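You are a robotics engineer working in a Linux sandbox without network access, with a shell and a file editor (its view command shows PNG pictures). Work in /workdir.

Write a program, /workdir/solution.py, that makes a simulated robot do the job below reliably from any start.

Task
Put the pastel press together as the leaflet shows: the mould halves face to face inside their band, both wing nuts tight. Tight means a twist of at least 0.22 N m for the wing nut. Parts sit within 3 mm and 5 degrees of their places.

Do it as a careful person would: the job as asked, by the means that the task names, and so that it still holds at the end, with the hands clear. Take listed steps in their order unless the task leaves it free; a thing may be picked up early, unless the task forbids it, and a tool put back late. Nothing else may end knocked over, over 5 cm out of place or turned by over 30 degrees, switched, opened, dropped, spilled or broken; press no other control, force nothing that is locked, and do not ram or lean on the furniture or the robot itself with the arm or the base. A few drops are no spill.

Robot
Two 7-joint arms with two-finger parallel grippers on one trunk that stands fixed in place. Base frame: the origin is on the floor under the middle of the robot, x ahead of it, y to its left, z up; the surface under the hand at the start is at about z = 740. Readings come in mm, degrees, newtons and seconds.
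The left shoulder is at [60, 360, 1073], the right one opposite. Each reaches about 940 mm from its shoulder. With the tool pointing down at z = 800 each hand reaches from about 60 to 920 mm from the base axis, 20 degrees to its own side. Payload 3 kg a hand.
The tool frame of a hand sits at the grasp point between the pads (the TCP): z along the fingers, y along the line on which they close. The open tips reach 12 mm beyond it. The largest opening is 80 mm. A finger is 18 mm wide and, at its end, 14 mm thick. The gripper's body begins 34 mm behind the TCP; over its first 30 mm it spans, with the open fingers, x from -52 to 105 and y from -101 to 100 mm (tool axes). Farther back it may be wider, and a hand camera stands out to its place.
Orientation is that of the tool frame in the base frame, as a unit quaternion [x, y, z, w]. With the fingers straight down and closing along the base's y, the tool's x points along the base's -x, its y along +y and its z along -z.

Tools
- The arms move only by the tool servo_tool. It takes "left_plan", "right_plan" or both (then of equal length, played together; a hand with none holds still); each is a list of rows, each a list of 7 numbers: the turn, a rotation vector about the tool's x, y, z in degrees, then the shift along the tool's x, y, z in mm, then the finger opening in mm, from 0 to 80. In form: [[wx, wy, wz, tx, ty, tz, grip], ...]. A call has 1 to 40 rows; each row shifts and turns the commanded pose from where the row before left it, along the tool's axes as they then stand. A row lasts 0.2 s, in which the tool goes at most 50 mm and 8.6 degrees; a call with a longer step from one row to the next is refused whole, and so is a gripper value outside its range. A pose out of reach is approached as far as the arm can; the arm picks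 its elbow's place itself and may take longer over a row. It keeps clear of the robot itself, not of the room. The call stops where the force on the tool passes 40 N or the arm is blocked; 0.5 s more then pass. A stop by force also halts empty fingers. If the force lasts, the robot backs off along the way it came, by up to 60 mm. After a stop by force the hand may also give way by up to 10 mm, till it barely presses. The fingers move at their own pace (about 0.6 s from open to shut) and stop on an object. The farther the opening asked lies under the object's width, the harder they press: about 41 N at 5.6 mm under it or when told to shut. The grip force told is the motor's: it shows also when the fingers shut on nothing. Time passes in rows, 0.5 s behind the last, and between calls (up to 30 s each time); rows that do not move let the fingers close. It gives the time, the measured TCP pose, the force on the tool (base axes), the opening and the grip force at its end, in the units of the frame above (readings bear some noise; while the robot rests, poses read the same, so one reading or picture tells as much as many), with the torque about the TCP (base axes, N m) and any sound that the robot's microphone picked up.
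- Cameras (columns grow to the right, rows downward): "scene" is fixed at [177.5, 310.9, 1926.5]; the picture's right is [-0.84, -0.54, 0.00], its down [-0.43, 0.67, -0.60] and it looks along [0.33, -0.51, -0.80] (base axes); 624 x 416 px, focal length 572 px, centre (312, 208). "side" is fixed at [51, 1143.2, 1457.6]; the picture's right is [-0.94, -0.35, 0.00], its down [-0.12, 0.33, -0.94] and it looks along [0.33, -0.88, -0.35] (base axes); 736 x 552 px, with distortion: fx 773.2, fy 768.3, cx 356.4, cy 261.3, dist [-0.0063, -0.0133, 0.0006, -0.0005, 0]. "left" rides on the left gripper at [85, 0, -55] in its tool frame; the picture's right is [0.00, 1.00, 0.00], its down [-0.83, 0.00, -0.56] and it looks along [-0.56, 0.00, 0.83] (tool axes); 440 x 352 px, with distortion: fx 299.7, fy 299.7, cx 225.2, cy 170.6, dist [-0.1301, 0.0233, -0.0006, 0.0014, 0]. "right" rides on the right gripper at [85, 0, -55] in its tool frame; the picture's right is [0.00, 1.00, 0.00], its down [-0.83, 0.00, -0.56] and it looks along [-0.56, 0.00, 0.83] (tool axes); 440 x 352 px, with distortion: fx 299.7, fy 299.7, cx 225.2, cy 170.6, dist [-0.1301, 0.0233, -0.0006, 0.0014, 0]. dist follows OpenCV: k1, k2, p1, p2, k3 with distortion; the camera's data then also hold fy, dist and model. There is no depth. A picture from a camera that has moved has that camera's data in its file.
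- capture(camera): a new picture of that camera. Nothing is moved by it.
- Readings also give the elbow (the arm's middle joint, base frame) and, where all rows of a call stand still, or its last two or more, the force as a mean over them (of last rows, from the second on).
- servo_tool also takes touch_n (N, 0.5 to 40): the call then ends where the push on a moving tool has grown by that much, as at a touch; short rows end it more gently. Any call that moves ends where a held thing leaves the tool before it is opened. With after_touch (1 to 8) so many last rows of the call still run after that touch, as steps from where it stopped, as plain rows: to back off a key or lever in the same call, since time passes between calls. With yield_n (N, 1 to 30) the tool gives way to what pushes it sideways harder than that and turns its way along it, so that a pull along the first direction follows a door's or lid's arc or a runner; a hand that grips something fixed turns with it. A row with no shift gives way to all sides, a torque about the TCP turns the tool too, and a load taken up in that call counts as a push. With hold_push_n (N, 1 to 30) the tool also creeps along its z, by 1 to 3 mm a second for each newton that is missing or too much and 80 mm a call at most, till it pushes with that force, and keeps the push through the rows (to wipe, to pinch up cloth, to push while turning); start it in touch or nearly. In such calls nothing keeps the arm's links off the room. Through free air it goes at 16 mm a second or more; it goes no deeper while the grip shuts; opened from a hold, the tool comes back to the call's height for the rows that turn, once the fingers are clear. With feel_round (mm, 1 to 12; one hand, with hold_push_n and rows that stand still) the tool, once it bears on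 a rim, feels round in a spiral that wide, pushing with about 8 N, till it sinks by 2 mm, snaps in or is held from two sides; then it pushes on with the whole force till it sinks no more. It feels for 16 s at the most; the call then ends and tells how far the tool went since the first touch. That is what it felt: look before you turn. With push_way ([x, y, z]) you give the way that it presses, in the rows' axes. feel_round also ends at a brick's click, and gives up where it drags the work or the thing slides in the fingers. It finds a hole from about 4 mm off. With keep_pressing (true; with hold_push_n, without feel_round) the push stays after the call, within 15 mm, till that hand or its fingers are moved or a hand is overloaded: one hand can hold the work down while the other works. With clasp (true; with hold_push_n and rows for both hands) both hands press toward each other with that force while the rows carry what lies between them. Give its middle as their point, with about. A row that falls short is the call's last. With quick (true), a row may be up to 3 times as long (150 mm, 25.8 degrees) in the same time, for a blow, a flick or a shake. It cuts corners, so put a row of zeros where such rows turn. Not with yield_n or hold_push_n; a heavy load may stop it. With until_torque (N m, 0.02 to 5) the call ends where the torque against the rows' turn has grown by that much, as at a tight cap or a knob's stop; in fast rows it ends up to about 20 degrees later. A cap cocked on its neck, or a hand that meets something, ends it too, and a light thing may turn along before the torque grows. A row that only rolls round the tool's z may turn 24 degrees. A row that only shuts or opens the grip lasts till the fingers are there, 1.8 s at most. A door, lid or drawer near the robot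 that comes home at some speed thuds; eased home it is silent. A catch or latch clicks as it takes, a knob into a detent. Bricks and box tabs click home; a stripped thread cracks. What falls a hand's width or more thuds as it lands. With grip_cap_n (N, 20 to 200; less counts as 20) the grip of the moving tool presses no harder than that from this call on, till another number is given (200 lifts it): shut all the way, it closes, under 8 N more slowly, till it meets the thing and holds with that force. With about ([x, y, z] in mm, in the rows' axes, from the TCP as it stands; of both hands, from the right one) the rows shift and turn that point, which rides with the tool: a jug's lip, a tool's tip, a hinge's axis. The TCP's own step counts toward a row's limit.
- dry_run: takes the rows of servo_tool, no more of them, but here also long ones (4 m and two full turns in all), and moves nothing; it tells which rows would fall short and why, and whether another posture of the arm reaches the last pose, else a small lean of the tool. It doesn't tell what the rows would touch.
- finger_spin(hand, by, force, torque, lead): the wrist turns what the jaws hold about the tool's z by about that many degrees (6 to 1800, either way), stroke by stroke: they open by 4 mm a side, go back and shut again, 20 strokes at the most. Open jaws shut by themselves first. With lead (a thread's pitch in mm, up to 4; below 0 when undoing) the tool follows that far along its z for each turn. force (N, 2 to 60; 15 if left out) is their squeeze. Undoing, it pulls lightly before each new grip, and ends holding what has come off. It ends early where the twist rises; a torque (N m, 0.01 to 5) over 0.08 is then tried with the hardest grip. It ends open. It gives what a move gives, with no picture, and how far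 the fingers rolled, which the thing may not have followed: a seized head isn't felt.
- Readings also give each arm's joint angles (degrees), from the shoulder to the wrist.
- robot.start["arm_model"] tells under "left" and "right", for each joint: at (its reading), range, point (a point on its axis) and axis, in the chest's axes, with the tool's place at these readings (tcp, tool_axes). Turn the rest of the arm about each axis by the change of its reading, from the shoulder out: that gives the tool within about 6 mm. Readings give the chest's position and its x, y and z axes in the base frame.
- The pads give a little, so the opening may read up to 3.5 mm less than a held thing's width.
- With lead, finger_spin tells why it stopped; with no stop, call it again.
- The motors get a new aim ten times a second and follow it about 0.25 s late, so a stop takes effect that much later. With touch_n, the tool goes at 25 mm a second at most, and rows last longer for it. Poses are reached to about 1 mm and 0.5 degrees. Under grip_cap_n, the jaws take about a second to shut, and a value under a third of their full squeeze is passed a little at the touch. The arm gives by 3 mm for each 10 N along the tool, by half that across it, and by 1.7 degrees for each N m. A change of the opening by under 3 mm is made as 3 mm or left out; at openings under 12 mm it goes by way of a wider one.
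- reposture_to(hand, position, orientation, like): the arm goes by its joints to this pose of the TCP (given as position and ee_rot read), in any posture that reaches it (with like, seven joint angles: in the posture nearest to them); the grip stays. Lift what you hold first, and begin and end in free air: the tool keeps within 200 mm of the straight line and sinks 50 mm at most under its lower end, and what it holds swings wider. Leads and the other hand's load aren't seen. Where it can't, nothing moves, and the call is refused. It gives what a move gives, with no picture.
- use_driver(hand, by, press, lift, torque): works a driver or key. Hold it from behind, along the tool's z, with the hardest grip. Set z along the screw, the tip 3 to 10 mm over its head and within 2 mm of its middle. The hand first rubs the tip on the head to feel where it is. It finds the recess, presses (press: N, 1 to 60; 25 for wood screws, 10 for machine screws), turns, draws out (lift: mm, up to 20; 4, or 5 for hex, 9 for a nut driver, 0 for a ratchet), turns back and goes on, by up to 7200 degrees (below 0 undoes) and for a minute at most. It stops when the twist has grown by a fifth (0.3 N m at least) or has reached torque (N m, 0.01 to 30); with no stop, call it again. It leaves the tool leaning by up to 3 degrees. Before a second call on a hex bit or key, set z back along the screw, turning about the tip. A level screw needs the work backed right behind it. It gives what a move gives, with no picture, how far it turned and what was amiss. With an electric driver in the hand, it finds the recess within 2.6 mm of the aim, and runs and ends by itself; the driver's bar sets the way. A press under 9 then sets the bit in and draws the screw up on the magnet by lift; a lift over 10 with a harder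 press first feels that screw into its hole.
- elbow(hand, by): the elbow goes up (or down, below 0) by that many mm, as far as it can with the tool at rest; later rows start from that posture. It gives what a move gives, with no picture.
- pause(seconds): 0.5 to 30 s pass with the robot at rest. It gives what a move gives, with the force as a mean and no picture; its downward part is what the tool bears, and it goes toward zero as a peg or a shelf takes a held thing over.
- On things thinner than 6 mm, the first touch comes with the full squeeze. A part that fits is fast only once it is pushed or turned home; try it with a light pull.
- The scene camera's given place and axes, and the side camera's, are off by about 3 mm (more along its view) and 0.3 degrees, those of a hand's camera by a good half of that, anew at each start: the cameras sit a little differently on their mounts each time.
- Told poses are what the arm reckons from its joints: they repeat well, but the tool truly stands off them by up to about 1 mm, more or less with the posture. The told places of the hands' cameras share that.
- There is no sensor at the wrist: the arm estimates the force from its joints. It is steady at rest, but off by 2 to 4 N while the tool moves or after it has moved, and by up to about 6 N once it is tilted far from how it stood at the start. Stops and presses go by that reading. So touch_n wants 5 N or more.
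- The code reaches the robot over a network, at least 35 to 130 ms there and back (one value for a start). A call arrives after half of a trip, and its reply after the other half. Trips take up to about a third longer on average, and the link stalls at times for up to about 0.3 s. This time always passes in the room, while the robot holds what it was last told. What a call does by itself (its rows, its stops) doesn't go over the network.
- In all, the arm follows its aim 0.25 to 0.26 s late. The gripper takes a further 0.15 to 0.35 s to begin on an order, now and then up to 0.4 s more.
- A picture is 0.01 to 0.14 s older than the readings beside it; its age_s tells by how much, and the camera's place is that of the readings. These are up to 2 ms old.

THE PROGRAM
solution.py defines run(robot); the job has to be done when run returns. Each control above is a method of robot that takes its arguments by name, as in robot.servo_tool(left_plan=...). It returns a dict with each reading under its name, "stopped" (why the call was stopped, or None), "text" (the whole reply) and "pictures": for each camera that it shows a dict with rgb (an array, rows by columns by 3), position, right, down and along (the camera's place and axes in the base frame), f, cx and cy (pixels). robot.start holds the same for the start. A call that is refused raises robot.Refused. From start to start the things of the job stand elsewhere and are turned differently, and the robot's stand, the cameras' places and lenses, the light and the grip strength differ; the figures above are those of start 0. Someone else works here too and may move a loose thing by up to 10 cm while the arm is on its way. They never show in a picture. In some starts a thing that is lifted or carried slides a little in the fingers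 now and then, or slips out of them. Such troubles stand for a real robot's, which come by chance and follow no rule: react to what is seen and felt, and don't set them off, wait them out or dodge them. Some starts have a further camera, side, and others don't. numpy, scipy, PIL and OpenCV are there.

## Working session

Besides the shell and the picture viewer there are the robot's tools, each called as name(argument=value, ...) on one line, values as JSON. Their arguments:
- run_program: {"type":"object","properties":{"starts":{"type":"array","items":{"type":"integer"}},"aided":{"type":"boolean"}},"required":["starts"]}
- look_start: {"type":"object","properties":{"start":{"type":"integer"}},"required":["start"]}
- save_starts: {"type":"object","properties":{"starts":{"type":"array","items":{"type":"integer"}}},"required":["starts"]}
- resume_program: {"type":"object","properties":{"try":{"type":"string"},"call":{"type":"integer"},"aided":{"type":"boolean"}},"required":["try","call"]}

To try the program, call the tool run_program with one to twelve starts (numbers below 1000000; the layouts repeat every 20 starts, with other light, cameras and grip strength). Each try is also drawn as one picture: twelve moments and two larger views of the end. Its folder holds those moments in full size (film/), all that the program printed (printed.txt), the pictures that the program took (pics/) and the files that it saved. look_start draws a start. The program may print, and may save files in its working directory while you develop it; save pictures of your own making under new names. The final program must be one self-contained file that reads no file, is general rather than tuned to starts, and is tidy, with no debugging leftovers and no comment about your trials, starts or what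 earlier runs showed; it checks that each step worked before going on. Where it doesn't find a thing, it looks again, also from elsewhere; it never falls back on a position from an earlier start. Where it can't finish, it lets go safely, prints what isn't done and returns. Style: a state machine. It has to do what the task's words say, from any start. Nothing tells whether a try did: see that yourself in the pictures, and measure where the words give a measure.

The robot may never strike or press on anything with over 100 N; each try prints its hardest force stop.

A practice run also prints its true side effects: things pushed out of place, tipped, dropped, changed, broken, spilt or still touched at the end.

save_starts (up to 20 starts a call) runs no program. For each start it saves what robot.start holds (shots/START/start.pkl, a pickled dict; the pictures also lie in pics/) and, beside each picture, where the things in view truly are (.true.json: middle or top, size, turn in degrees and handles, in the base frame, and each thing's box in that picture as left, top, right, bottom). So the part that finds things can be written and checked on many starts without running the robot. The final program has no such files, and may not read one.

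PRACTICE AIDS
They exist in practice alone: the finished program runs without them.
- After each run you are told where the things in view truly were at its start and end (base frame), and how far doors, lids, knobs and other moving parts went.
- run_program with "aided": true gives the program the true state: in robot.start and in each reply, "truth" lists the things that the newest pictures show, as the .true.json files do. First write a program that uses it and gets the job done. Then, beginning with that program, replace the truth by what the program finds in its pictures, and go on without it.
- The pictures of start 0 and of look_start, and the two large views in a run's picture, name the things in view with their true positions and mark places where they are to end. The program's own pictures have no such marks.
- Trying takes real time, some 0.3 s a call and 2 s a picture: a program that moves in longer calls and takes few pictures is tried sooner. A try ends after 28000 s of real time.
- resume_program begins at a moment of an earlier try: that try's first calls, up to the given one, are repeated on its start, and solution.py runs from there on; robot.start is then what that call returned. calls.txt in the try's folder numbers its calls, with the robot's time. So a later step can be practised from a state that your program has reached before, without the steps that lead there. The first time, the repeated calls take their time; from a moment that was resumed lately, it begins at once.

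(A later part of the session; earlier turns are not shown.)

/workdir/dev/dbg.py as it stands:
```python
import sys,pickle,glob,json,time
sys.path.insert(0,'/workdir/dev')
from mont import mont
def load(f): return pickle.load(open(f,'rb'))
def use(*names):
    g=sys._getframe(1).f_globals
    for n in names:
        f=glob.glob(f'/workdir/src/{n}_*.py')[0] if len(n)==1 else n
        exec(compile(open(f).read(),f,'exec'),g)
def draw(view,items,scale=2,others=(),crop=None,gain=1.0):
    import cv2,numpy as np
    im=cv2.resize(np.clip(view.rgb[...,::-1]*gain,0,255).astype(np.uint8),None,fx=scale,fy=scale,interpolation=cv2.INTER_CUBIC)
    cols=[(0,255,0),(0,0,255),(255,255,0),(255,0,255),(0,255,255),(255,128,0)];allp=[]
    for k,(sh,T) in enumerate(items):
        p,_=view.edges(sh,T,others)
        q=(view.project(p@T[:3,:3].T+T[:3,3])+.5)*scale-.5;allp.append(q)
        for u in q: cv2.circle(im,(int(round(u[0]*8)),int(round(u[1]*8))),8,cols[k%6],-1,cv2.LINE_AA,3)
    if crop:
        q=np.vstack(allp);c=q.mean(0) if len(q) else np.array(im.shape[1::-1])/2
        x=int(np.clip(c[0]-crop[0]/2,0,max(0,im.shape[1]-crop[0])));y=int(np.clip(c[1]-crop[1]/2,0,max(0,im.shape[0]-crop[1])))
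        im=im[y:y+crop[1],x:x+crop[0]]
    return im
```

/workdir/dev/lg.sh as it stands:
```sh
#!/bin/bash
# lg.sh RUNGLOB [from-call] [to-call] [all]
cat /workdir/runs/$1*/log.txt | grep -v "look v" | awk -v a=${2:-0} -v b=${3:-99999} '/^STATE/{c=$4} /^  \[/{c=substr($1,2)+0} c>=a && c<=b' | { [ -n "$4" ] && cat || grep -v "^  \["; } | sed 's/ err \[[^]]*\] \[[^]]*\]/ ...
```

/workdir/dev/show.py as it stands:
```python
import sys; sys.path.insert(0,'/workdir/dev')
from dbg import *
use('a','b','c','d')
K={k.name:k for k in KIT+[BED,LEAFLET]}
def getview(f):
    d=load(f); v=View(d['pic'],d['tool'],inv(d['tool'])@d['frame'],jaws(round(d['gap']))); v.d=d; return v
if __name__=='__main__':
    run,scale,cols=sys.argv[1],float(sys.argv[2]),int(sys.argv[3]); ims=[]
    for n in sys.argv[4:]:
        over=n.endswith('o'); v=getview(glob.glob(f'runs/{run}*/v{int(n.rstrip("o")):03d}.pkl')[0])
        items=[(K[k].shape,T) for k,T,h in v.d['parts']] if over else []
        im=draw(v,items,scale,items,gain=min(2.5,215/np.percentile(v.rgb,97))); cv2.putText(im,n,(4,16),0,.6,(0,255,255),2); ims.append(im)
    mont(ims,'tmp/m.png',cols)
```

```bash
cd /workdir; dev/lg.sh 021 220 305 all | cut -c1-175
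```

```text
 [220] r n2 -> [621.8 -95. 797.2] yaw 0.3 lean [0.1 0. ] F [1.6 4. -1. ] Tq [-0.3 0.1 -0.0] gap 39.8 
 [221] r n2 -> [622.4 -95.8 791.5] yaw 0.3 lean [0.1 0. ] F [1.9 2.7 0.3] Tq [-0.1 0.3 -0.0] gap 39.8 
 [222] r n8 {'touch_n': 9} -> [622.5 -95.5 764.8] yaw 0.3 lean [0.1 0. ] F [2.5 2.6 -0.6] Tq [-0.2 0.4 -0.0] gap 39.8 
 [223] r n1 -> [622.4 -95.4 764.7] yaw 0.3 lean [0. 0.] F [1.8 2.5 0. ] Tq [-0.1 0.2 -0.0] gap 25.7 
 [224] r n6 {'touch_n': 15} -> [622.6 -95.6 794.4] yaw 0.3 lean [0.1 0. ] F [3. 1.3 -5. ] Tq [-0.0 0.4 -0.1] gap 25.7 
hand 36 v64 [-203.5 -109.8 28.2] tilt 0.2 [-0.0 -0.0 14.7] rv [0.0 -179.8 0.0]
> build_in call 225 bar
 [226] r n24 -> [732.4 -298.6 899.8] yaw -89.5 lean [-0.3 0.1] F [1.5 2.3 -4.5] Tq [-0.1 0.2 -0.1] gap 25.7 
hand 33 v65 [-1.5 -0.8 133.8] tilt 1.0 [1.3 -0.1 14.7] rv [-0.0 -178.7 0.0]
 [228] r n2 -> [733.4 -299.7 894.1] yaw -90.1 lean [-1.2 -0.2] F [1.3 1.7 -3.8] Tq [-0.0 0.3 -0.1] gap 25.7 
 [229] r n2 -> [733.2 -299.7 890.1] yaw -89.8 lean [-1.4 -0. ] F [2.6 3.9 -1.1] Tq [-0.4 0.3 -0.1] gap 25.7 
 [230] r n17 {'touch_n': 7} -> [733.6 -300.1 859.3] yaw -89.6 lean [-1.1 -0. ] F [1.9 3.7 2.2] Tq [-0.0 0.4 -0.0] gap 26.0 
 [231] r n1 -> [733.5 -300.1 858.4] yaw -89.6 lean [-1.1 -0. ] F [2.3 2. -0.4] Tq [-0.0 0.4 -0.0] gap 30.9 
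 [232] r n6 -> [733. -299.9 903. ] yaw -89.6 lean [-0.9 -0. ] F [2.3 1.5 -2.3] Tq [-0.0 0.3 -0.1] gap 30.9 
> check_seat call 232 bar
seat 58 v66 [2.8 0.3 92.4] tilt 0.1
> locate call 233 bar
 [234] r n18 -> [736.7 -300.2 976.9] yaw -0.2 lean [-0.2 5.9] F [1.8 1.6 -2.3] Tq [-0.0 0.3 -0.0] gap 79.6 
 [236] r n23 -> [731.4 -299.2 976.9] yaw 120.1 lean [-5.1 -3.1] F [-0.2 2.8 -1.6] Tq [-0.1 0.0 -0.0] gap 79.6 
locate 72 v68 [0.9 0.1 93.2] tilt 0.0
> choose call 237 bar
> tick_off call 237 bar
PRINT bar is in
> next_part call 237 bar
> locate call 237 wing nut
 [238] r n39 -> [563.9 -475.4 829. ] yaw -120.3 lean [4.8 -2.9] F [2.4 2.5 0. ] Tq [-0.1 0.3 -0.1] gap 79.6 
 [240] r n23 -> [602.2 -451. 828.6] yaw -0.1 lean [0.0 5.9] F [2. 1.9 -0.5] Tq [0.0 0.3 -0.2 ] gap 79.6 
locate 75 v70 [164.5 -155.6 8.6] tilt 90.0
> choose call 241 wing nut
> pick call 241 wing nut
 [242] r n1 -> [602.2 -451.1 828.7] yaw -0.1 lean [-0.1 5.9] F [2. 1.8 -0.5] Tq [0.0 0.3 -0.2 ] gap 56.7 
 [243] r n15 -> [479.1 -478.7 1030. ] yaw -0.0 lean [-0.2 0.2] F [3.4 2.6 -2.5] Tq [-0.1 0.4 -0.2 ] gap 56.7 
SETBACK pick Setback('there is no clear way')
PRINT setback in pick: there is no clear way
> recover call 243 wing nut
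> next_part call 243 wing nut
> locate call 243 wing nut
 [244] r n15 -> [603.7 -452.9 827.5] yaw -0.3 lean [-0.2 6.0] F [-0.1 1.8 0.7] Tq [-0.0 0.0 -0.1] gap 79.6 
 [246] r n23 -> [566.1 -475. 828.7] yaw -120.0 lean [4.9 -3.0] F [3.3 2.5 -0.3] Tq [-0.0 0.5 -0.1] gap 79.6 
locate 77 v72 [164.6 -155.3 8.6] tilt 90.0
> choose call 247 wing nut
> pick call 247 wing nut
 [248] r n1 -> [566.1 -475. 828.8] yaw -120.0 lean [4.9 -3.0] F [3.4 2.5 -0.3] Tq [-0.0 0.5 -0.1] gap 56.7 
 [249] r n22 -> [479.8 -479.4 1029.8] yaw -0.2 lean [-0.1 0. ] F [5.2 1.5 -1.4] Tq [-0.0 0.6 -0.0] gap 56.7 
SETBACK pick Setback('there is no clear way')
PRINT setback in pick: there is no clear way
> recover call 249 wing nut
> next_part call 249 wing nut
> locate call 249 wing nut
 [250] r n15 -> [604.8 -452.4 827.6] yaw -0.3 lean [-0.1 6.3] F [2.3 1. -0.2] Tq [0.0 0.4 -0.1] gap 79.6 
 [252] r n23 -> [566.3 -474.8 828.6] yaw -119.8 lean [4.9 -2.6] F [3. 2.4 -0.6] Tq [-0.0 0.4 -0.0] gap 79.6 
locate 79 v74 [164.5 -155.5 8.9] tilt 90.0
> choose call 253 wing nut
> pick call 253 wing nut
 [254] r n1 -> [566.3 -474.8 828.6] yaw -120.4 lean [4.9 -2.7 ] F [2.7 1.3 -3.5] Tq [0.0 0.4 -0.0] gap 56.7 
 [255] r n13 -> [577.4 -431.7 806.3] yaw -88.5 lean [-20.2 -0.5] F [-1.4 1.1 -0.7] Tq [-0.0 -0.0 -0.0] gap 56.7 
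pick 74 v75 [164.4 -155.3 8.9] tilt 90.0
 [257] r n2 -> [577.7 -435.7 796.2] yaw -88.0 lean [-20.1 -0.6] F [1. 0.7 -0.7] Tq [-0.0 0.2 -0.1] gap 56.7 
 [258] r n2 -> [577.7 -437. 789.9] yaw -87.4 lean [-19.7 -0.6] F [2.1 2.5 -0.1] Tq [-0.1 0.3 -0.2] gap 56.7 
 [259] r n8 {'touch_n': 9} -> [577.9 -445.5 765.8] yaw -87.4 lean [-19.7 -0.6] F [0.6 1.6 -1.2] Tq [-0.0 0.1 -0.2 ] gap 56.7 ["stopped in row 8 touch
 [260] r n1 {'touch_n': 9} -> [577.9 -445.5 765.7] yaw -87.5 lean [-19.7 -0.8] F [-0.4 1.5 1.1] Tq [-0.0 0.0 -0.2 ] gap 56.4 
 [261] r n1 -> [578. -445.9 765.6] yaw -87.4 lean [-19.6 -0.9] F [1.6 1. 2.8] Tq [0.0 0.2 -0.1] gap 41.1 
 [262] r n6 {'touch_n': 15} -> [577.4 -446.4 794.4] yaw -87.4 lean [-19.6 -0.9] F [1.8 1.9 -3.1] Tq [-0.1 0.2 -0.3] gap 41.1 
hand 80 v76 [163.8 -155.9 37.9] tilt 89.6 [-14.0 -0.1 10.6] rv [-68.5 92.9 -47.9]
> set_down call 263 wing nut
 [264] r n39 -> [550.3 -194.3 786.2] yaw 62.2 lean [-46.5 24.1] F [1.3 0.4 -1.1] Tq [-0.0 -0.0 -0.3] gap 41.1 
hand 71 v77 [-105.3 -182.5 18.4] tilt 17.2 [-13.3 -0.1 10.2] rv [-68.7 93.3 -47.6]
 [266] r n3 -> [549.7 -194.8 778.4] yaw 62.0 lean [-45.6 24.4 ] F [1. -0.6 -0.9] Tq [0.0 -0.0 -0.3 ] gap 41.1 
 [267] r n5 {'touch_n': 7} -> [549.1 -194.6 772.8] yaw 62.1 lean [-45.8 24.3] F [1.9 -0.4 -2.4] Tq [-0.1 0.2 -0.4] gap 41.1 ["stopped in row 5 touch
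 [268] r n2 {'touch_n': 7} -> [549.2 -194.4 772.8] yaw 62.1 lean [-45.8 24.3] F [2.2 0.3 -1.1] Tq [-0.1 0.2 -0.4] gap 41.1 ["stopped in row 2 touch
 [269] r n1 -> [549.2 -194.4 772.8] yaw 62.1 lean [-45.8 24.3] F [2.2 0.3 -0.9] Tq [-0.1 0.2 -0.4] gap 56.9 
 [270] r n6 -> [565.7 -163.2 800.6] yaw 62.1 lean [-45.8 24.3] F [0.8 -2.8 -3.5] Tq [-0.0 0.1 -0.4] gap 56.9 
> locate call 270 wing nut
 [271] r n16 -> [570.2 -184.4 830.7] yaw 30.0 lean [-3.4 5.2] F [1.1 2.3 -1.7] Tq [-0.1 0.3 -0.0] gap 80.1 
 [273] r n23 -> [548.7 -223.3 831.1] yaw -89.6 lean [5.9 -0.2] F [1.9 2.9 -0.9] Tq [-0.1 0.4 -0.2 ] gap 80.1 
locate 64 v79 [-104.7 -183.4 0.0] tilt 0.0
> choose call 274 wing nut
> pick call 274 wing nut
 [275] r n1 -> [548.7 -223.3 831. ] yaw -89.6 lean [5.9 -0.2] F [1.9 2.9 -0.9] Tq [-0.1 0.4 -0.2 ] gap 56.9 
 [276] r n29 -> [548.6 -195.1 811.8] yaw 80.0 lean [-0.1 -0.1] F [2.2 1.5 -1.2] Tq [-0.0 0.3 -0.1] gap 56.9 
pick 63 v80 [-104.7 -183.4 0.1 ] tilt 0.0
 [278] r n2 -> [549.3 -194.5 800.3] yaw 80.0 lean [-0.1 -0.1] F [1.9 2.8 -1.3] Tq [-0.1 0.3 -0.1 ] gap 56.9 
 [279] r n2 -> [549.4 -195. 794.1] yaw 80.0 lean [0.3 0.1] F [1.1 0.7 1.8] Tq [0.0 0.3 -0.1] gap 56.9 
 [280] r n8 {'touch_n': 9} -> [549.3 -194.5 767.4] yaw 80.0 lean [0.3 0.1] F [2. 1.7 -1.2] Tq [0.0 0.3 -0.0] gap 56.9 
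 [281] r n1 -> [549.3 -194.5 767.3] yaw 80.0 lean [0.3 0.1] F [1.8 2.2 -1.3] Tq [-0.0 0.3 -0.0] gap 42.4 
 [282] r n6 {'touch_n': 15} -> [549.1 -195.4 796.9] yaw 80.1 lean [0.3 0.1] F [2. 0.5 -2.4] Tq [0.0 0.3 -0.1] gap 42.4 
hand 68 v81 [-103.6 -184.1 30.3] tilt 0.6 [0.7 -0.1 15.7] rv [-127.0 127.1 -0.2 ]
> build_in call 283 wing nut
 [284] r n19 -> [733.6 -228.1 899.2] yaw 109.9 lean [-0.2 0.0] F [0.9 1.9 -1.7] Tq [-0.1 0.1 -0.0] gap 42.4 
hand 76 v82 [-69.7 0.9 132.1] tilt 0.1 [0.5 -0.1 15.8] rv [-127.0 127.1 -0.0]
 [286] r n2 -> [733.1 -228.2 894.6] yaw 110.3 lean [-0.1 0.1] F [1.1 1.6 0. ] Tq [-0.1 0.2 -0.1] gap 42.4 
 [287] r n2 -> [732.7 -228.3 891.4] yaw 110.3 lean [-0.1 0.1] F [0.8 3.4 1.2] Tq [-0.2 0.2 -0.1] gap 42.4 
 [288] r n6 {'touch_n': 7} -> [732.6 -228.8 882.8] yaw 110.3 lean [-0.2 0.2] F [-0.1 1.1 0.9] Tq [0.0 0.1 -0.1] gap 42.4 ["stopped in row 6 touch
 [289] r n2 {'touch_n': 7} -> [732.6 -228.8 882.8] yaw 110.3 lean [-0.2 0.2] F [-1.7 0.8 4.7] Tq [0.0 0.2 -0.1] gap 42.4 
> start_thread call 289 wing nut
 [290] r n20 {'until_torque': 0.3} -> [732.7 -228.8 882.1] yaw -69.8 lean [0.2 -0.2] F [1.5 2. 5.6] Tq [-0.0 0.4 -0.0] gap 42.4 
 [291] r n1 -> [732.6 -228.8 880.8] yaw -69.8 lean [0.2 -0.2] F [1.1 2.1 1. ] Tq [-0.0 0.3 -0.0] gap 56.4 
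 [292] r n20 -> [732.6 -228.5 880.9] yaw 110.3 lean [-0.4 0.0] F [3.5 3.4 -0.8] Tq [-0.1 0.4 -0.1] gap 56.4 
 [293] r n1 -> [732.6 -228.6 880.8] yaw 110.2 lean [-0.4 0.0] F [3.8 3.5 -1.2] Tq [-0.2 0.5 -0.1] gap 42.4 
 [294] r n20 {'until_torque': 0.3} -> [732.8 -228.9 880.3] yaw -69.8 lean [0.1 -0.1] F [2.9 1.2 -0.6] Tq [-0.0 0.5 -0.1] gap 42.4 
 [295] r n1 -> [732.8 -228.9 880.3] yaw -69.8 lean [0.1 -0.1] F [2.9 1.9 -0.8] Tq [-0.0 0.5 -0.1] gap 56.4 
 [296] r n6 -> [732.5 -228.7 925.3] yaw -69.4 lean [0.3 -0.6] F [1.6 2.7 -1.9] Tq [-0.1 0.2 -0.2] gap 56.4 
> run_down call 296 wing nut
 [297] r n19 -> [732.8 -228.4 918.5] yaw 30.1 lean [0.0 -0.2] F [0.6 2.1 -1.2] Tq [0. 0.1 -0.1] gap 56.4 
straddle 67 v83 [-69.8 -0.1 114.3] tilt 0.1
 [299] r n3 -> [732.3 -228.3 900.8] yaw 30.1 lean [0.0 -0.2] F [2.2 3.2 -2. ] Tq [-0.1 0.4 -0.0] gap 56.4 
 [300] r n7 {'touch_n': 10} -> [732.4 -228.5 875.6] yaw 30.1 lean [0.0 -0.2] F [0.5 2.5 1.3] Tq [-0.0 0.2 -0.0] gap 56.4 
 [301] r n2 -> [732.9 -229.5 875.7] yaw -8.4 lean [0.1 -0.2] F [1. 3.2 0.4] Tq [-0.1 0.1 -0.0] gap 56.4 
 [302] r n1 -> [732.8 -229. 875.8] yaw -8.2 lean [0.1 -0.2] F [0.8 2.4 -0.1] Tq [-0.1 0.2 -0.1] gap 28.3 
 [303] r n6 {'until_torque': 0.2} -> [732.5 -228.4 875.8] yaw -95.4 lean [-0.2 -0.2] F [1.3 0.8 -1.4] Tq [0.0 0.2 -0.1] gap 28.1 
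 [304] r n1 -> [732.4 -228.4 875.8] yaw -95.4 lean [-0.2 -0.2] F [1.4 0.8 -1.4] Tq [0.0 0.2 -0.1] gap 55.9 
twist 0 v83 [-69.8 -0.1 114.3] tilt 0.0
 [305] r n9 -> [732.6 -228.7 875.8] yaw 106.9 lean [-0.1 -0.1] F [3.7 1.4 -0.3] Tq [0.0 0.5 -0.1] gap 55.9 
```

```bash
cd /workdir; ls runs/021*/ | head -30; python3 dev/show.py 021 1.5 2 60 62 62o 63 63o 64o
```

```text
calls.txt
film
film.png
log.txt
pics
printed.txt
solution.py
state_0028_locate.pkl
state_0028_next_part.pkl
state_0032_choose.pkl
state_0049_locate.pkl
state_0049_next_part.pkl
state_0053_choose.pkl
state_0085_locate.pkl
state_0085_next_part.pkl
state_0089_choose.pkl
state_0106_locate.pkl
state_0106_next_part.pkl
state_0110_choose.pkl
state_0128_locate.pkl
state_0128_next_part.pkl
state_0132_choose.pkl
state_0149_locate.pkl
state_0149_next_part.pkl
state_0153_choose.pkl
state_0171_locate.pkl
state_0171_next_part.pkl
state_0175_choose.pkl
state_0192_locate.pkl
state_0192_next_part.pkl
```

View /workdir/tmp/m.png

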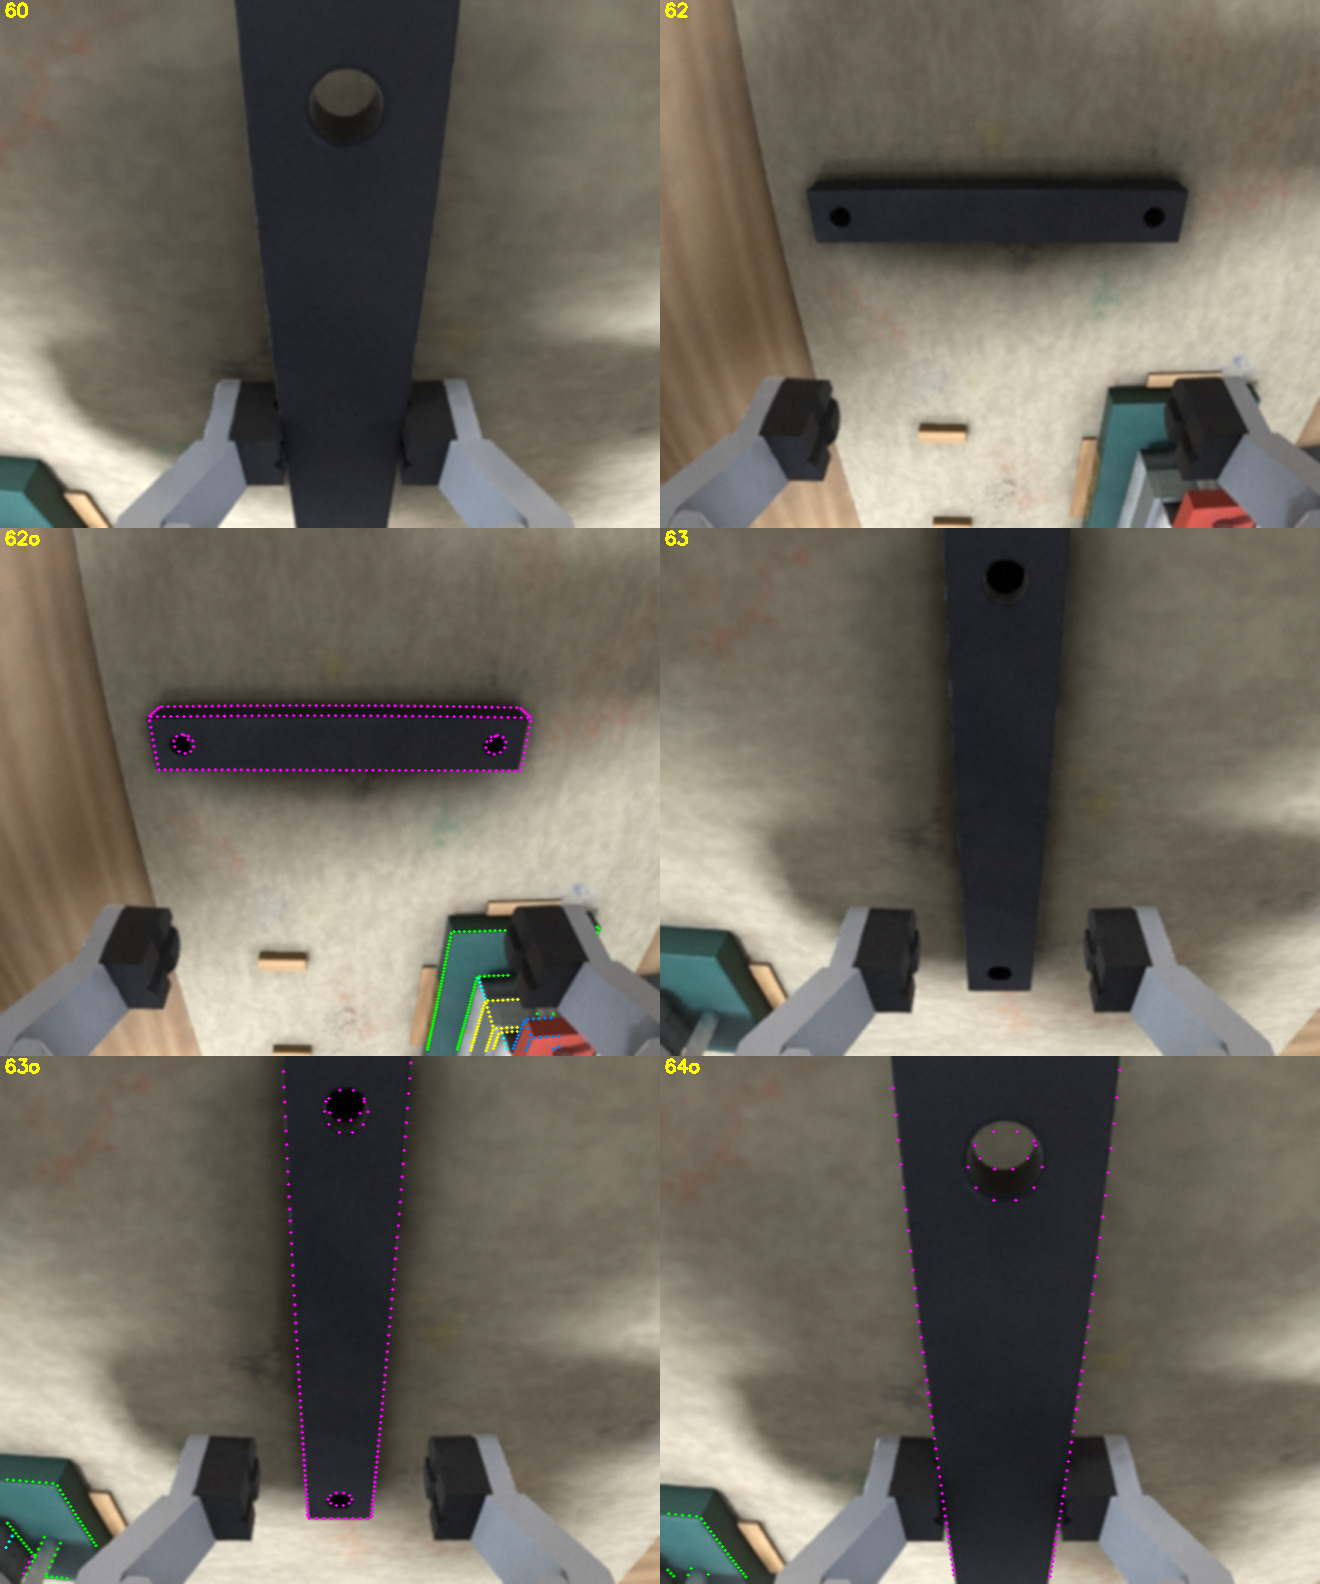

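```bash
cd /workdir; dev/lg.sh 021 352 470 all | cut -c1-150 | grep -v "n1 ->"
```

```text
twist 4 v83 [-69.8 -0.1 114.3] tilt 0.0
 [353] r n9 -> [732.2 -228.3 876.6] yaw 107.4 lean [0.0 -0.0] F [1.8 0.6 -1.4] Tq [0.1 0.3 -0.1] gap 56.4 
 [355] r n12 {'until_torque': 0.2} -> [732.8 -228.6 875.7] yaw 19.4 lean [-0.2 -0.1] F [2.5 1.4 -0.6] Tq [-0.0 0.3 -0.1] gap 27.8 ['stopped in row 6 (
 [356] r n4 -> [732.3 -229.1 875.2] yaw 15.2 lean [0.2 0.0] F [1.8 4.2 -2.5] Tq [-0.1 0.3 -0.0] gap 27.8 
 [357] r n4 -> [732.5 -229.2 875.4] yaw 11.4 lean [0.2 0.0] F [3.2 2.9 -0.7] Tq [-0.0 0.5 -0.0] gap 28.1 
 [358] r n4 -> [732.5 -229.2 875.4] yaw 7.5 lean [0.2 -0.1 ] F [1.5 1.1 -1.1] Tq [0.1 0.3 -0.1 ] gap 28.1 
 [359] r n4 -> [732.5 -229.1 875.4] yaw 3.4 lean [0.2 -0.1] F [2. 3.4 -2.7] Tq [-0.0 0.3 -0.0] gap 28.1 
 [360] r n4 -> [732.4 -229.1 875.3] yaw -0.4 lean [0.2 -0.1] F [3. 1.7 0.4] Tq [0.0 0.5 -0.0] gap 28.1 
 [361] r n4 -> [732.4 -229.1 875.3] yaw -4.3 lean [0.2 -0.1] F [1.7 1. -0.4] Tq [0.0 0.3 0. ] gap 28.1 
 [362] r n4 -> [732.4 -229.1 875.3] yaw -8.2 lean [0.2 -0.1] F [0.9 1.7 -0.5] Tq [0.0 0.3 0.0] gap 28.1 
 [363] r n4 -> [732.4 -229.1 875.3] yaw -12.2 lean [0.2 -0.1] F [0.3 2.4 -1.2] Tq [-0.0 0.1 -0.0] gap 28.1 
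 [364] r n4 -> [732.4 -229. 875.3] yaw -16.3 lean [0.2 -0.1] F [2.8 1.1 0. ] Tq [0.1 0.4 0.0] gap 28.1 
 [365] r n4 -> [732.3 -229. 875.3] yaw -20.5 lean [0.2 -0.1] F [1.2 2. -1.9] Tq [0.1 0.2 -0.0] gap 28.1 
 [366] r n4 -> [732.3 -229. 875.3] yaw -24.3 lean [0.2 -0.1] F [1.6 1.4 -0.8] Tq [0.1 0.3 -0.0] gap 28.1 
 [367] r n4 -> [732.3 -228.9 875.3] yaw -28.4 lean [0.0 -0.2] F [1.5 2. -0.8] Tq [0.0 0.2 -0.0] gap 28.1 
twist 8 v83 [-69.8 -0.1 114.3] tilt 0.0
 [371] r n6 {'until_torque': 0.2} -> [732.4 -228.8 875. ] yaw -40.8 lean [-0.0 -0.2] F [1.9 1.9 -1. ] Tq [-0.0 0.2 -0.0] gap 20.0 ['stopped in row 4 (
 [372] r n4 -> [732.2 -228.9 875.4] yaw -45.2 lean [-0.0 -0.2] F [1.3 1.9 -1.7] Tq [0. 0.2 -0.1] gap 28.1 
 [373] r n4 -> [732.3 -229. 875.6] yaw -49.2 lean [0.0 -0.2] F [2.4 3. -0.8] Tq [-0.1 0.4 -0.1] gap 28.1 
 [374] r n4 -> [732.2 -228.8 875.7] yaw -53.0 lean [0.2 -0.1] F [0.7 1.1 -1.8] Tq [0.2 0.2 -0.1] gap 28.3 
 [375] r n4 -> [732.4 -229. 875.9] yaw -57.1 lean [0.1 -0.0] F [1.1 1.5 -0.6] Tq [0.1 0.3 -0.1] gap 28.3 
 [376] r n4 -> [732.2 -228.8 875.9] yaw -61.0 lean [0.1 -0.0] F [0.6 3.3 -1.2] Tq [-0.0 0.2 -0.2] gap 28.3 
 [377] r n4 -> [732.3 -228.9 875.7] yaw -65.4 lean [0.1 -0.0] F [3. 3.6 -2.1] Tq [-0.1 0.5 -0.2] gap 27.8 
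 [378] r n4 -> [732.3 -229.1 875.8] yaw -69.0 lean [0.0 -0.0] F [0.3 3.2 -1. ] Tq [-0.1 0.2 -0.0] gap 27.8 
 [379] r n4 -> [732.3 -229. 875.8] yaw -73.1 lean [0.0 -0.0] F [3.3 4. -1.5] Tq [-0.1 0.4 -0.1] gap 27.8 
 [380] r n4 -> [732.3 -228.9 876. ] yaw -77.0 lean [0.0 -0.0] F [1.6 2.5 0.5] Tq [0.0 0.2 -0.0] gap 28.1 
 [381] r n4 -> [732.3 -228.9 876. ] yaw -81.0 lean [0.0 -0.1] F [0.5 3.6 -1.3] Tq [-0.0 0.2 -0.0] gap 28.1 
 [382] r n4 -> [732.3 -228.9 876. ] yaw -84.5 lean [0.0 -0.1] F [2.6 1.8 1. ] Tq [0.1 0.4 0.0] gap 28.6 
 [383] r n4 -> [732.2 -228.8 876. ] yaw -87.2 lean [-0.1 -0. ] F [1.8 3.7 -1.2] Tq [-0.2 0.4 1.1] gap 29.9 
twist 126 v83 [-69.8 -0.1 114.3] tilt 0.0
 [385] r n6 -> [732. -228.5 919.8] yaw -88.8 lean [0.2 -0.0] F [3.1 2.7 -0.7] Tq [-0.0 0.5 -0.2] gap 55.9 
> check_seat call 385 wing nut
seat 74 v84 [-71.9 0.0 108.0] tilt 0.1
> tick_off call 386 wing nut
PRINT wing nut is in
> next_part call 386 wing nut
> locate call 386 wing nut
 [387] r n24 -> [727. -687.4 825.9] yaw -119.7 lean [5.4 -3.2] F [1. 2.7 0.4] Tq [0. 0.3 -0.1] gap 79.8 
 [389] r n23 -> [764.3 -662.9 828. ] yaw -0.1 lean [0.4 5.9] F [1.4 1.9 -0.6] Tq [0.0 0.2 -0.1] gap 79.8 
locate 64 v86 [352.8 -0.7 8.5] tilt 90.0
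> choose call 390 wing nut
> pick call 390 wing nut
 [392] r n21 -> [743.5 -674.7 807.5] yaw 109.3 lean [9.6 3.0] F [1.5 2.7 0.8] Tq [-0.0 0.3 -0.0] gap 56.9 
pick 74 v87 [352.8 -0.6 8.5] tilt 90.0
 [394] r n2 -> [743. -672.9 796. ] yaw 108.7 lean [9.3 3.4] F [1.5 1.2 0. ] Tq [0.1 0.4 -0.0] gap 56.9 
 [395] r n2 -> [742. -671.3 789.9] yaw 108.2 lean [9.4 3.2] F [2.2 0.9 1.2] Tq [0.1 0.3 -0.1] gap 56.9 
 [396] r n8 {'touch_n': 9} -> [740.9 -667.4 764.9] yaw 108.2 lean [9.4 3.2] F [1.5 3.5 3. ] Tq [-0.1 0.2 0.0] gap 56.9 
 [398] r n6 {'touch_n': 15} -> [741.1 -666.7 793.9] yaw 108.2 lean [9.3 2.9] F [1.1 0.7 -1.3] Tq [0.2 0.3 -0.0] gap 40.8 
hand 72 v88 [353.3 -0.5 38.5] tilt 89.3 [-14.6 -0.0 6.7] rv [-90.7 66.9 -75.2]
> set_down call 399 wing nut
 [400] r n33 -> [545.7 -196.5 778.9] yaw -12.1 lean [-2.2 -10.2] F [1.2 3.7 -0.4] Tq [-0.2 0.3 -0.1] gap 40.8 
hand 74 v89 [-100.8 -171.4 23.9] tilt 90.0 [-14.3 0. 6.5] rv [-90.6 66.6 -75.5]
 [402] r n3 -> [543.6 -198.2 772.4] yaw -11.5 lean [-2.6 -10.4] F [0.9 3.8 -0.6] Tq [-0.1 0.2 -0.1] gap 40.8 
 [403] r n5 {'touch_n': 7} -> [543.4 -197.8 765.2] yaw -11.5 lean [-2.5 -10.4] F [1.9 0.8 0.5] Tq [-0.0 0.3 -0.0] gap 40.8 ["stopped in row 5 touch
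 [404] r n2 {'touch_n': 7} -> [543.9 -198.3 765.1] yaw -11.5 lean [-2.5 -10.4] F [1.2 3.2 0.3] Tq [-0.1 0.2 -0.1] gap 40.8 ["stopped in row 2 touch
 [406] r n6 -> [536.1 -196.7 809.2] yaw -11.5 lean [-2.5 -10.4] F [-0.1 2.2 -0.5] Tq [-0.0 0.1 -0.1] gap 56.7 
> locate call 406 wing nut
 [407] r n13 -> [568.6 -184.8 827.9] yaw 29.9 lean [-3.0 5.6 ] F [3.7 1.8 -1.2] Tq [-0.0 0.3 -0.1] gap 79.8 
 [409] r n23 -> [548.7 -224.9 828.5] yaw -90.0 lean [5.7 0.0] F [2.4 3.5 -1. ] Tq [-0.0 0.5 -0.1 ] gap 79.8 
locate 71 v91 [-99.4 -171.9 8.8] tilt 90.0
> choose call 410 wing nut
> pick call 410 wing nut
 [412] r n19 -> [527.5 -195.5 806.6] yaw -10.3 lean [-3.7 -19.6] F [3.2 2.4 -0.4] Tq [-0.1 0.4 -0.2] gap 56.7 
pick 72 v92 [-99.5 -171.7 8.8] tilt 90.0
 [414] r n2 -> [532.3 -196. 794.6] yaw -11.0 lean [-3.9 -19.5] F [1. 2.9 1. ] Tq [-0.1 0.2 -0.0] gap 56.7 
 [415] r n2 -> [534.3 -195.5 790. ] yaw -10.9 lean [-3.8 -19.6] F [0.8 3.5 0.9] Tq [-0.2 0.2 -0.1] gap 56.7 
 [416] r n8 {'touch_n': 9} -> [543. -197.3 765.6] yaw -11.0 lean [-3.8 -19.5] F [-0.6 2.4 4. ] Tq [-0.0 0.2 -0.1] gap 56.7 
 [418] r n6 {'touch_n': 15} -> [542.8 -197.6 794.7] yaw -10.8 lean [-3.5 -19.4] F [2. 3.4 -2.5] Tq [-0.2 0.2 -0.2] gap 41.1 
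hand 74 v93 [-99.7 -173.0 38.5] tilt 89.2 [-13.6 -0.0 10.3] rv [-98.6 73.0 -68.3]
> set_down call 419 wing nut
 [420] r n22 -> [549.1 -195.7 785.8] yaw 49.3 lean [-39.3 33.9 ] F [1.2 -2.3 -0.8] Tq [0.1 0.0 -0.4] gap 41.1 
hand 72 v94 [-105.1 -183.0 18.5] tilt 17.4 [-12.9 -0.0 9.8] rv [-98.8 73.0 -68.2]
 [422] r n3 -> [550. -196.5 778.5] yaw 49.3 lean [-38.9 33.4] F [2.1 -1.3 -1.1] Tq [0.1 0.2 -0.3] gap 41.1 
 [423] r n5 {'touch_n': 7} -> [550.1 -196.5 772.2] yaw 49.3 lean [-38.9 33.4] F [0.8 -0.3 -0.9] Tq [0.0 0.0 -0.2] gap 40.8 ["stopped in row 5 touch
 [424] r n2 {'touch_n': 7} -> [550.9 -196.3 771.9] yaw 49.2 lean [-39.0 33.4] F [1.2 0.2 3.2] Tq [-0.0 0.1 -0.2] gap 40.8 
 [426] r n6 -> [571.2 -170.2 794.6] yaw 49.2 lean [-38.9 33.5] F [-0.2 0.2 -3.4] Tq [-0.1 0.1 -0.2] gap 56.7 
> locate call 426 wing nut
 [427] r n14 -> [569.2 -185.1 830.8] yaw 29.8 lean [-3.1 5.1 ] F [0.6 2. -0.1] Tq [-0.0 0.2 -0.1] gap 79.8 
 [429] r n23 -> [548.5 -224.8 831.4] yaw -89.8 lean [5.9 -0.0] F [4.4 1.8 -1.7] Tq [0.0 0.6 -0.0] gap 79.8 
locate 66 v96 [-104.6 -182.5 0.0] tilt 0.0
> choose call 430 wing nut
> pick call 430 wing nut
 [432] r n22 -> [549.3 -196.3 812.3] yaw 30.0 lean [-0.3 0.0] F [0.2 -0.3 -0.5] Tq [0.1 0.1 -0.1] gap 56.7 
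pick 63 v97 [-104.5 -182.4 0.0] tilt 0.0
 [434] r n2 -> [549.2 -195.9 799.8] yaw 29.9 lean [0.1 0.0] F [3.2 2.6 0.6] Tq [-0.0 0.3 -0.0] gap 56.7 
 [435] r n2 -> [549.9 -196.9 794.5] yaw 29.9 lean [0.1 0.0] F [2.9 3.6 1.8] Tq [-0.3 0.4 -0.1] gap 56.7 
 [436] r n8 {'touch_n': 9} -> [550.1 -196.7 767.1] yaw 29.9 lean [0.1 0.0] F [1.6 3. 1.2] Tq [-0.1 0.3 -0.0] gap 56.7 
 [438] r n6 {'touch_n': 15} -> [549.6 -196.9 797.2] yaw 29.9 lean [0.1 0.0] F [2.3 3.3 -4.5] Tq [-0.2 0.3 -0.1] gap 42.4 
hand 73 v98 [-103.4 -183.0 30.7] tilt 0.9 [0.6 0.0 15.5] rv [-127.0 126.8 -1.1]
> build_in call 439 wing nut
 [440] r n22 -> [733. -368.3 899.1] yaw 110.3 lean [-0.5 -0.5] F [0.2 2.2 0.1] Tq [-0.1 0.2 -0.1] gap 42.4 
hand 80 v99 [70.6 -0.2 132.5] tilt 0.5 [0.8 0.0 15.4] rv [-127.3 127.1 -0.5]
 [442] r n2 -> [733.3 -367.2 895.9] yaw 110.7 lean [-0.4 -0.0] F [2.4 1.7 -0.8] Tq [0.0 0.4 -0.0] gap 42.4 
 [443] r n2 -> [732.4 -368.6 890.8] yaw 110.7 lean [-0.1 -0.3] F [2.1 2.8 -0.6] Tq [-0.1 0.4 -0.1] gap 42.4 
 [444] r n6 {'touch_n': 7} -> [732.9 -369. 887.7] yaw 110.7 lean [-0.1 -0.3] F [2.2 2.6 2.4] Tq [-0.0 0.3 -0.0] gap 42.4 ["stopped in row 4 touch
 [445] r n4 {'touch_n': 7} -> [733. -369. 887.6] yaw 110.7 lean [-0.1 -0.3] F [2.5 3.1 1.9] Tq [-0.1 0.4 -0.0] gap 42.4 ["stopped in row 4 touch
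 [446] r n2 {'hold_push_n': 10, 'feel_round': 3, 'push_way': [-0.038021406792051304, 0.05054187004919181, 0.999799992599726]} -> [731.5 -368.2 887.5] 
 [447] r n4 {'touch_n': 20} -> [731.4 -368.6 899.4] yaw 110.6 lean [0.0 -1.3 ] F [0.7 3.2 -2.9] Tq [-0.2 0.3 -0.1 ] gap 42.4 
hand 80 v100 [71.0 -1.0 132.9] tilt 3.5 [1.9 0.0 15.3] rv [125.7 -125.5 -3. ]
 [449] r n2 -> [732.7 -368.1 895.2] yaw 110.6 lean [2.7 1.1] F [0.8 2.8 -1. ] Tq [-0.0 0.3 0. ] gap 42.4 
 [450] r n2 -> [731.8 -368.7 891.4] yaw 110.6 lean [3. 0.7] F [2.7 2.1 -0.8] Tq [-0.0 0.3 -0.1] gap 42.4 
 [451] r n6 {'touch_n': 7} -> [732. -368.7 887.3] yaw 110.6 lean [3. 0.7] F [1.2 -0.4 0.4] Tq [0.1 0.3 -0.0] gap 42.4 ["stopped in row 5 touch
 [452] r n4 {'touch_n': 7} -> [732. -368.7 887.3] yaw 110.6 lean [3. 0.7] F [1.9 -0.4 -0.2] Tq [0.2 0.4 -0.0] gap 42.4 ["stopped in row 4 touch
 [453] r n2 {'hold_push_n': 10, 'feel_round': 3, 'push_way': [0.03354983007871684, 0.0683084558709578, 0.985522446706508]} -> [733.1 -368.4 887.3] yaw
 [454] r n4 {'touch_n': 20} -> [733.3 -368.6 899.3] yaw 110.4 lean [2.7 0.9 ] F [2.1 1.8 -3. ] Tq [-0.0 0.3 -0.1] gap 42.4 
hand 80 v101 [70.8 1.1 132.4] tilt 1.0 [2.1 0.0 15.3] rv [125.2 -124.9 -3.9]
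 [456] r n2 -> [732.8 -367.9 894.8] yaw 110.4 lean [3.8 1.1 ] F [0.8 3.8 -2.4] Tq [-0.1 0.4 -0.1 ] gap 42.4 
 [457] r n2 -> [732. -368.6 892.5] yaw 110.4 lean [3.9 1.0] F [1.3 3.6 0.7] Tq [-0.1 0.3 -0.0] gap 42.4 
 [458] r n6 {'touch_n': 7} -> [732.2 -368.7 887.5] yaw 110.4 lean [3.8 1.1 ] F [2.3 3. 0.6] Tq [0. 0.3 -0.0] gap 42.4 ["stopped in row 6 touch
 [459] r n4 {'touch_n': 7} -> [732.2 -368.6 887.5] yaw 110.4 lean [3.8 1.1 ] F [1.9 2.3 1. ] Tq [-0.0 0.2 -0.1] gap 42.4 ["stopped in row 4 touch
 [460] r n2 {'hold_push_n': 10, 'feel_round': 3, 'push_way': [0.0940331188996895, 0.05343177150718789, 0.975743735464738]} -> [733.6 -368.3 887.2] yaw
 [461] r n4 {'touch_n': 20} -> [734.8 -368.3 899.5] yaw 110.4 lean [3.4 1.5] F [0.9 2.6 -0.6] Tq [-0.1 0.2 -0.1] gap 42.4 
hand 80 v102 [70.2 1.5 132.7] tilt 0.7 [2.2 0.0 15.3] rv [125.0 -124.7 -4.4]
 [463] r n2 -> [733. -368.2 895.2] yaw 110.4 lean [4.1 1.4] F [0.7 1.7 -0.1] Tq [-0.0 0.3 -0.1] gap 42.4 
 [464] r n2 -> [731.6 -369.1 892.1] yaw 110.4 lean [4.1 1.4] F [1.8 2.4 -0.2] Tq [-0.0 0.3 -0.1 ] gap 42.4 
 [465] r n6 {'touch_n': 7} -> [732. -368.5 887.2] yaw 110.4 lean [4.1 1.4] F [1.6 1.9 1.8] Tq [-0.0 0.2 -0.0] gap 42.4 ["stopped in row 5 touch
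 [466] r n4 {'touch_n': 7} -> [732. -368.4 887.2] yaw 110.4 lean [3.9 1.2] F [1.3 1.8 1.6] Tq [-0.0 0.3 -0.0] gap 42.4 ["stopped in row 4 touch
 [467] r n2 {'hold_push_n': 10, 'feel_round': 3, 'push_way': [0.010411523991486, 0.042031215475965555, 0.974645299132483]} -> [733.2 -367.8 887. ] yaw
 [468] r n4 {'touch_n': 20} -> [734. -368.5 899.6] yaw 110.7 lean [3.6 1.4 ] F [1.3 2.2 -3.1] Tq [-0.0 0.4 -0.1] gap 42.4 
SETBACK build_in Setback("the wing nut doesn't go in")
PRINT setback in build_in: the wing nut doesn't go in
> recover call 468 wing nut
 [469] r n10 {'touch_n': 20} -> [733.7 -367.8 938.5] yaw 110.7 lean [3.6 1.5 ] F [1.9 1.8 -4.6] Tq [0.0 0.3 -0.2] gap 42.4 
 [470] r n32 -> [547.2 -198.6 782. ] yaw -8.9 lean [-1.1 -4.1] F [1.6 3.7 -1.3] Tq [-0.2 0.3 -0.1] gap 42.4 
hand 72 v103 [-102.2 -185.5 15.4] tilt 1.1 [2.4 0.1 15.3] rv [124.4 -124.0 -5.2]
```

```bash
cd /workdir; python3 dev/show.py 021 1.5 2 83 84 99 99o; ls runs/021*/film | head -20; ls tmp | head -50
```

```text
00_0s.png
01_73s.png
02_117s.png
03_197s.png
04_313s.png
05_487s.png
06_676s.png
07_931s.png
08_1157s.png
09_1433s.png
10_1673s.png
11_2030s.png
a.txt
b.txt
dm.py
finger_lines.npy
found203.pkl
found205.pkl
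found208.pkl
found209.pkl
found210.pkl
found211.pkl
found212.pkl
found213.pkl
found214.pkl
found215.pkl
found217.pkl
found218.pkl
frames.pkl
lay.py
m.png
m1.png
m2.png
m3.png
o1
o2
pl.py
src_bak1
state.py
v1.py
v2.py
x.py
```

View /workdir/tmp/m.png

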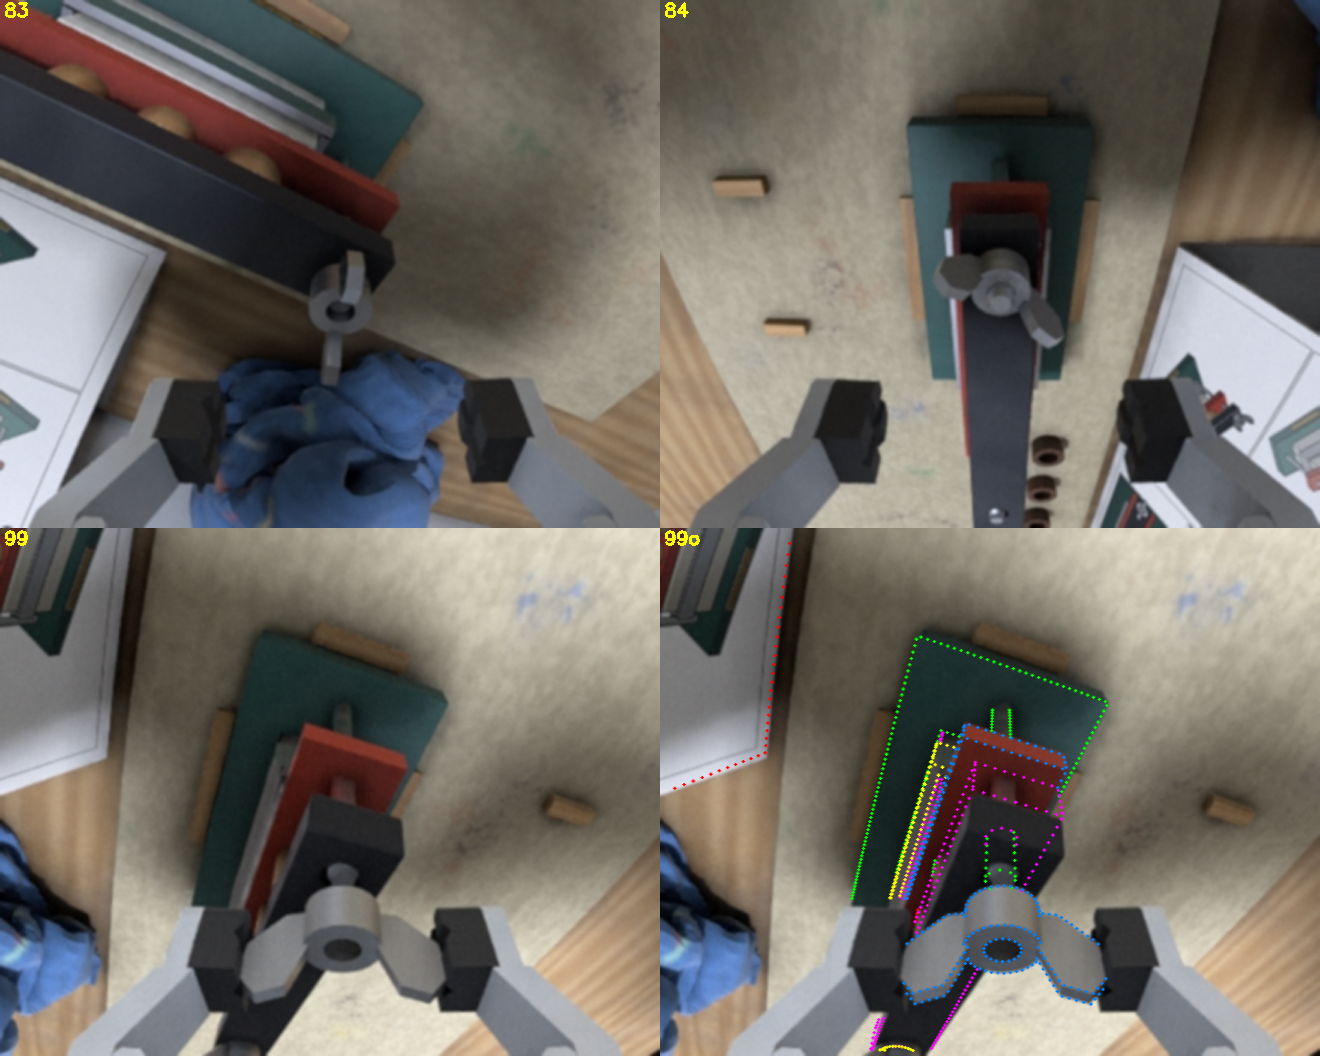

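```bash
cd /workdir; ls runs dev; grep -l -i "until_torque" runs/*/solution.py; dev/lg.sh 021 296 386 | grep twist | cut -c1-10 | tr '\n' ' '; grep -h "\[3[0-5][0-9]\].*until" runs/021*/log.txt | sed 's/.*yaw/yaw/; s/lean.*Tq/Tq/' | cut -c1-200
```

```text
dev:
arm0.py
chk.py
dbg.py
det.py
det2.py
det3.py
dims.py
ex1.py
ex10.py
ex11.py
ex12.py
ex13.py
ex14.py
ex2.py
ex3.py
ex4.py
ex5.py
ex6.py
ex7.py
ex8.py
ex9.py
fing.py
geo.py
hull.py
lg.sh
lib0.py
log.py
mk.sh
models.py
mont.py
plan.py
show.py
st.py
t1.py

runs:
002_start3
003_start0
004_start0
005_start0
006_start0
007_start14
007_start3
008_start100
008_start101
008_start102
008_start105
008_start108
008_start109
008_start111
008_start112
008_start113
008_start115
008_start117
008_start118
009_start0
010_start0
011_start0
012_start0
013_start0
014_start0
015_start0
016_start0
017_start0
018_start0
019_start203
019_start205
019_start208
019_start209
019_start210
019_start211
019_start212
019_start213
019_start214
019_start215
019_start217
019_start218
020_start0
021_start0
runs/014_start0/solution.py
runs/015_start0/solution.py
runs/016_start0/solution.py
runs/017_start0/solution.py
runs/018_start0/solution.py
runs/020_start0/solution.py
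runs/021_start0/solution.py
twist 0 v8 twist 6 v8 twist 8 v8 twist 1 v8 twist 1 v8 twist 3 v8 twist 3 v8 twist -1 v twist 3 v8 twist 2 v8 twist 2 v8 twist 4 v8 twist 4 v8 twist 8 v8 twist 126  yaw -95.43 Tq [ 0.05  0.26 -0.17] gap 28.1  
yaw -95.51 Tq [ 0.09  0.33 -0.19] gap 28.1  
yaw -95.27 Tq [-0.01  0.51 -0.14] gap 28.1  
yaw -95.43 Tq [-0.13  0.4  -0.11] gap 28.1  
yaw -95.43 Tq [-0.05  0.47 -0.02] gap 28.1  
yaw -95.59 Tq [-0.08  0.32 -0.08] gap 28.3  
yaw -95.27 Tq [-0.16  0.44 -0.15] gap 28.3  
yaw -95.51 Tq [-0.08  0.38 -0.1 ] gap 28.1  
yaw -95.11 Tq [ 0.09  0.53 -0.14] gap 28.1  
yaw -95.43 Tq [-0.01  0.47 -0.2 ] gap 28.1  
yaw -95.51 Tq [-0.08  0.31 -0.13] gap 28.1  
yaw -95.27 Tq [-0.03  0.43 -0.09] gap 28.3  
yaw -95.11 Tq [-0.14  0.34 -0.13] gap 28.3  
yaw 19.45 Tq [-0.01  0.39 -0.18] gap 27.8  ['stopped in row 6 (right hand): the torque grew by the amount asked; the commanded pose is now the measured one']
```

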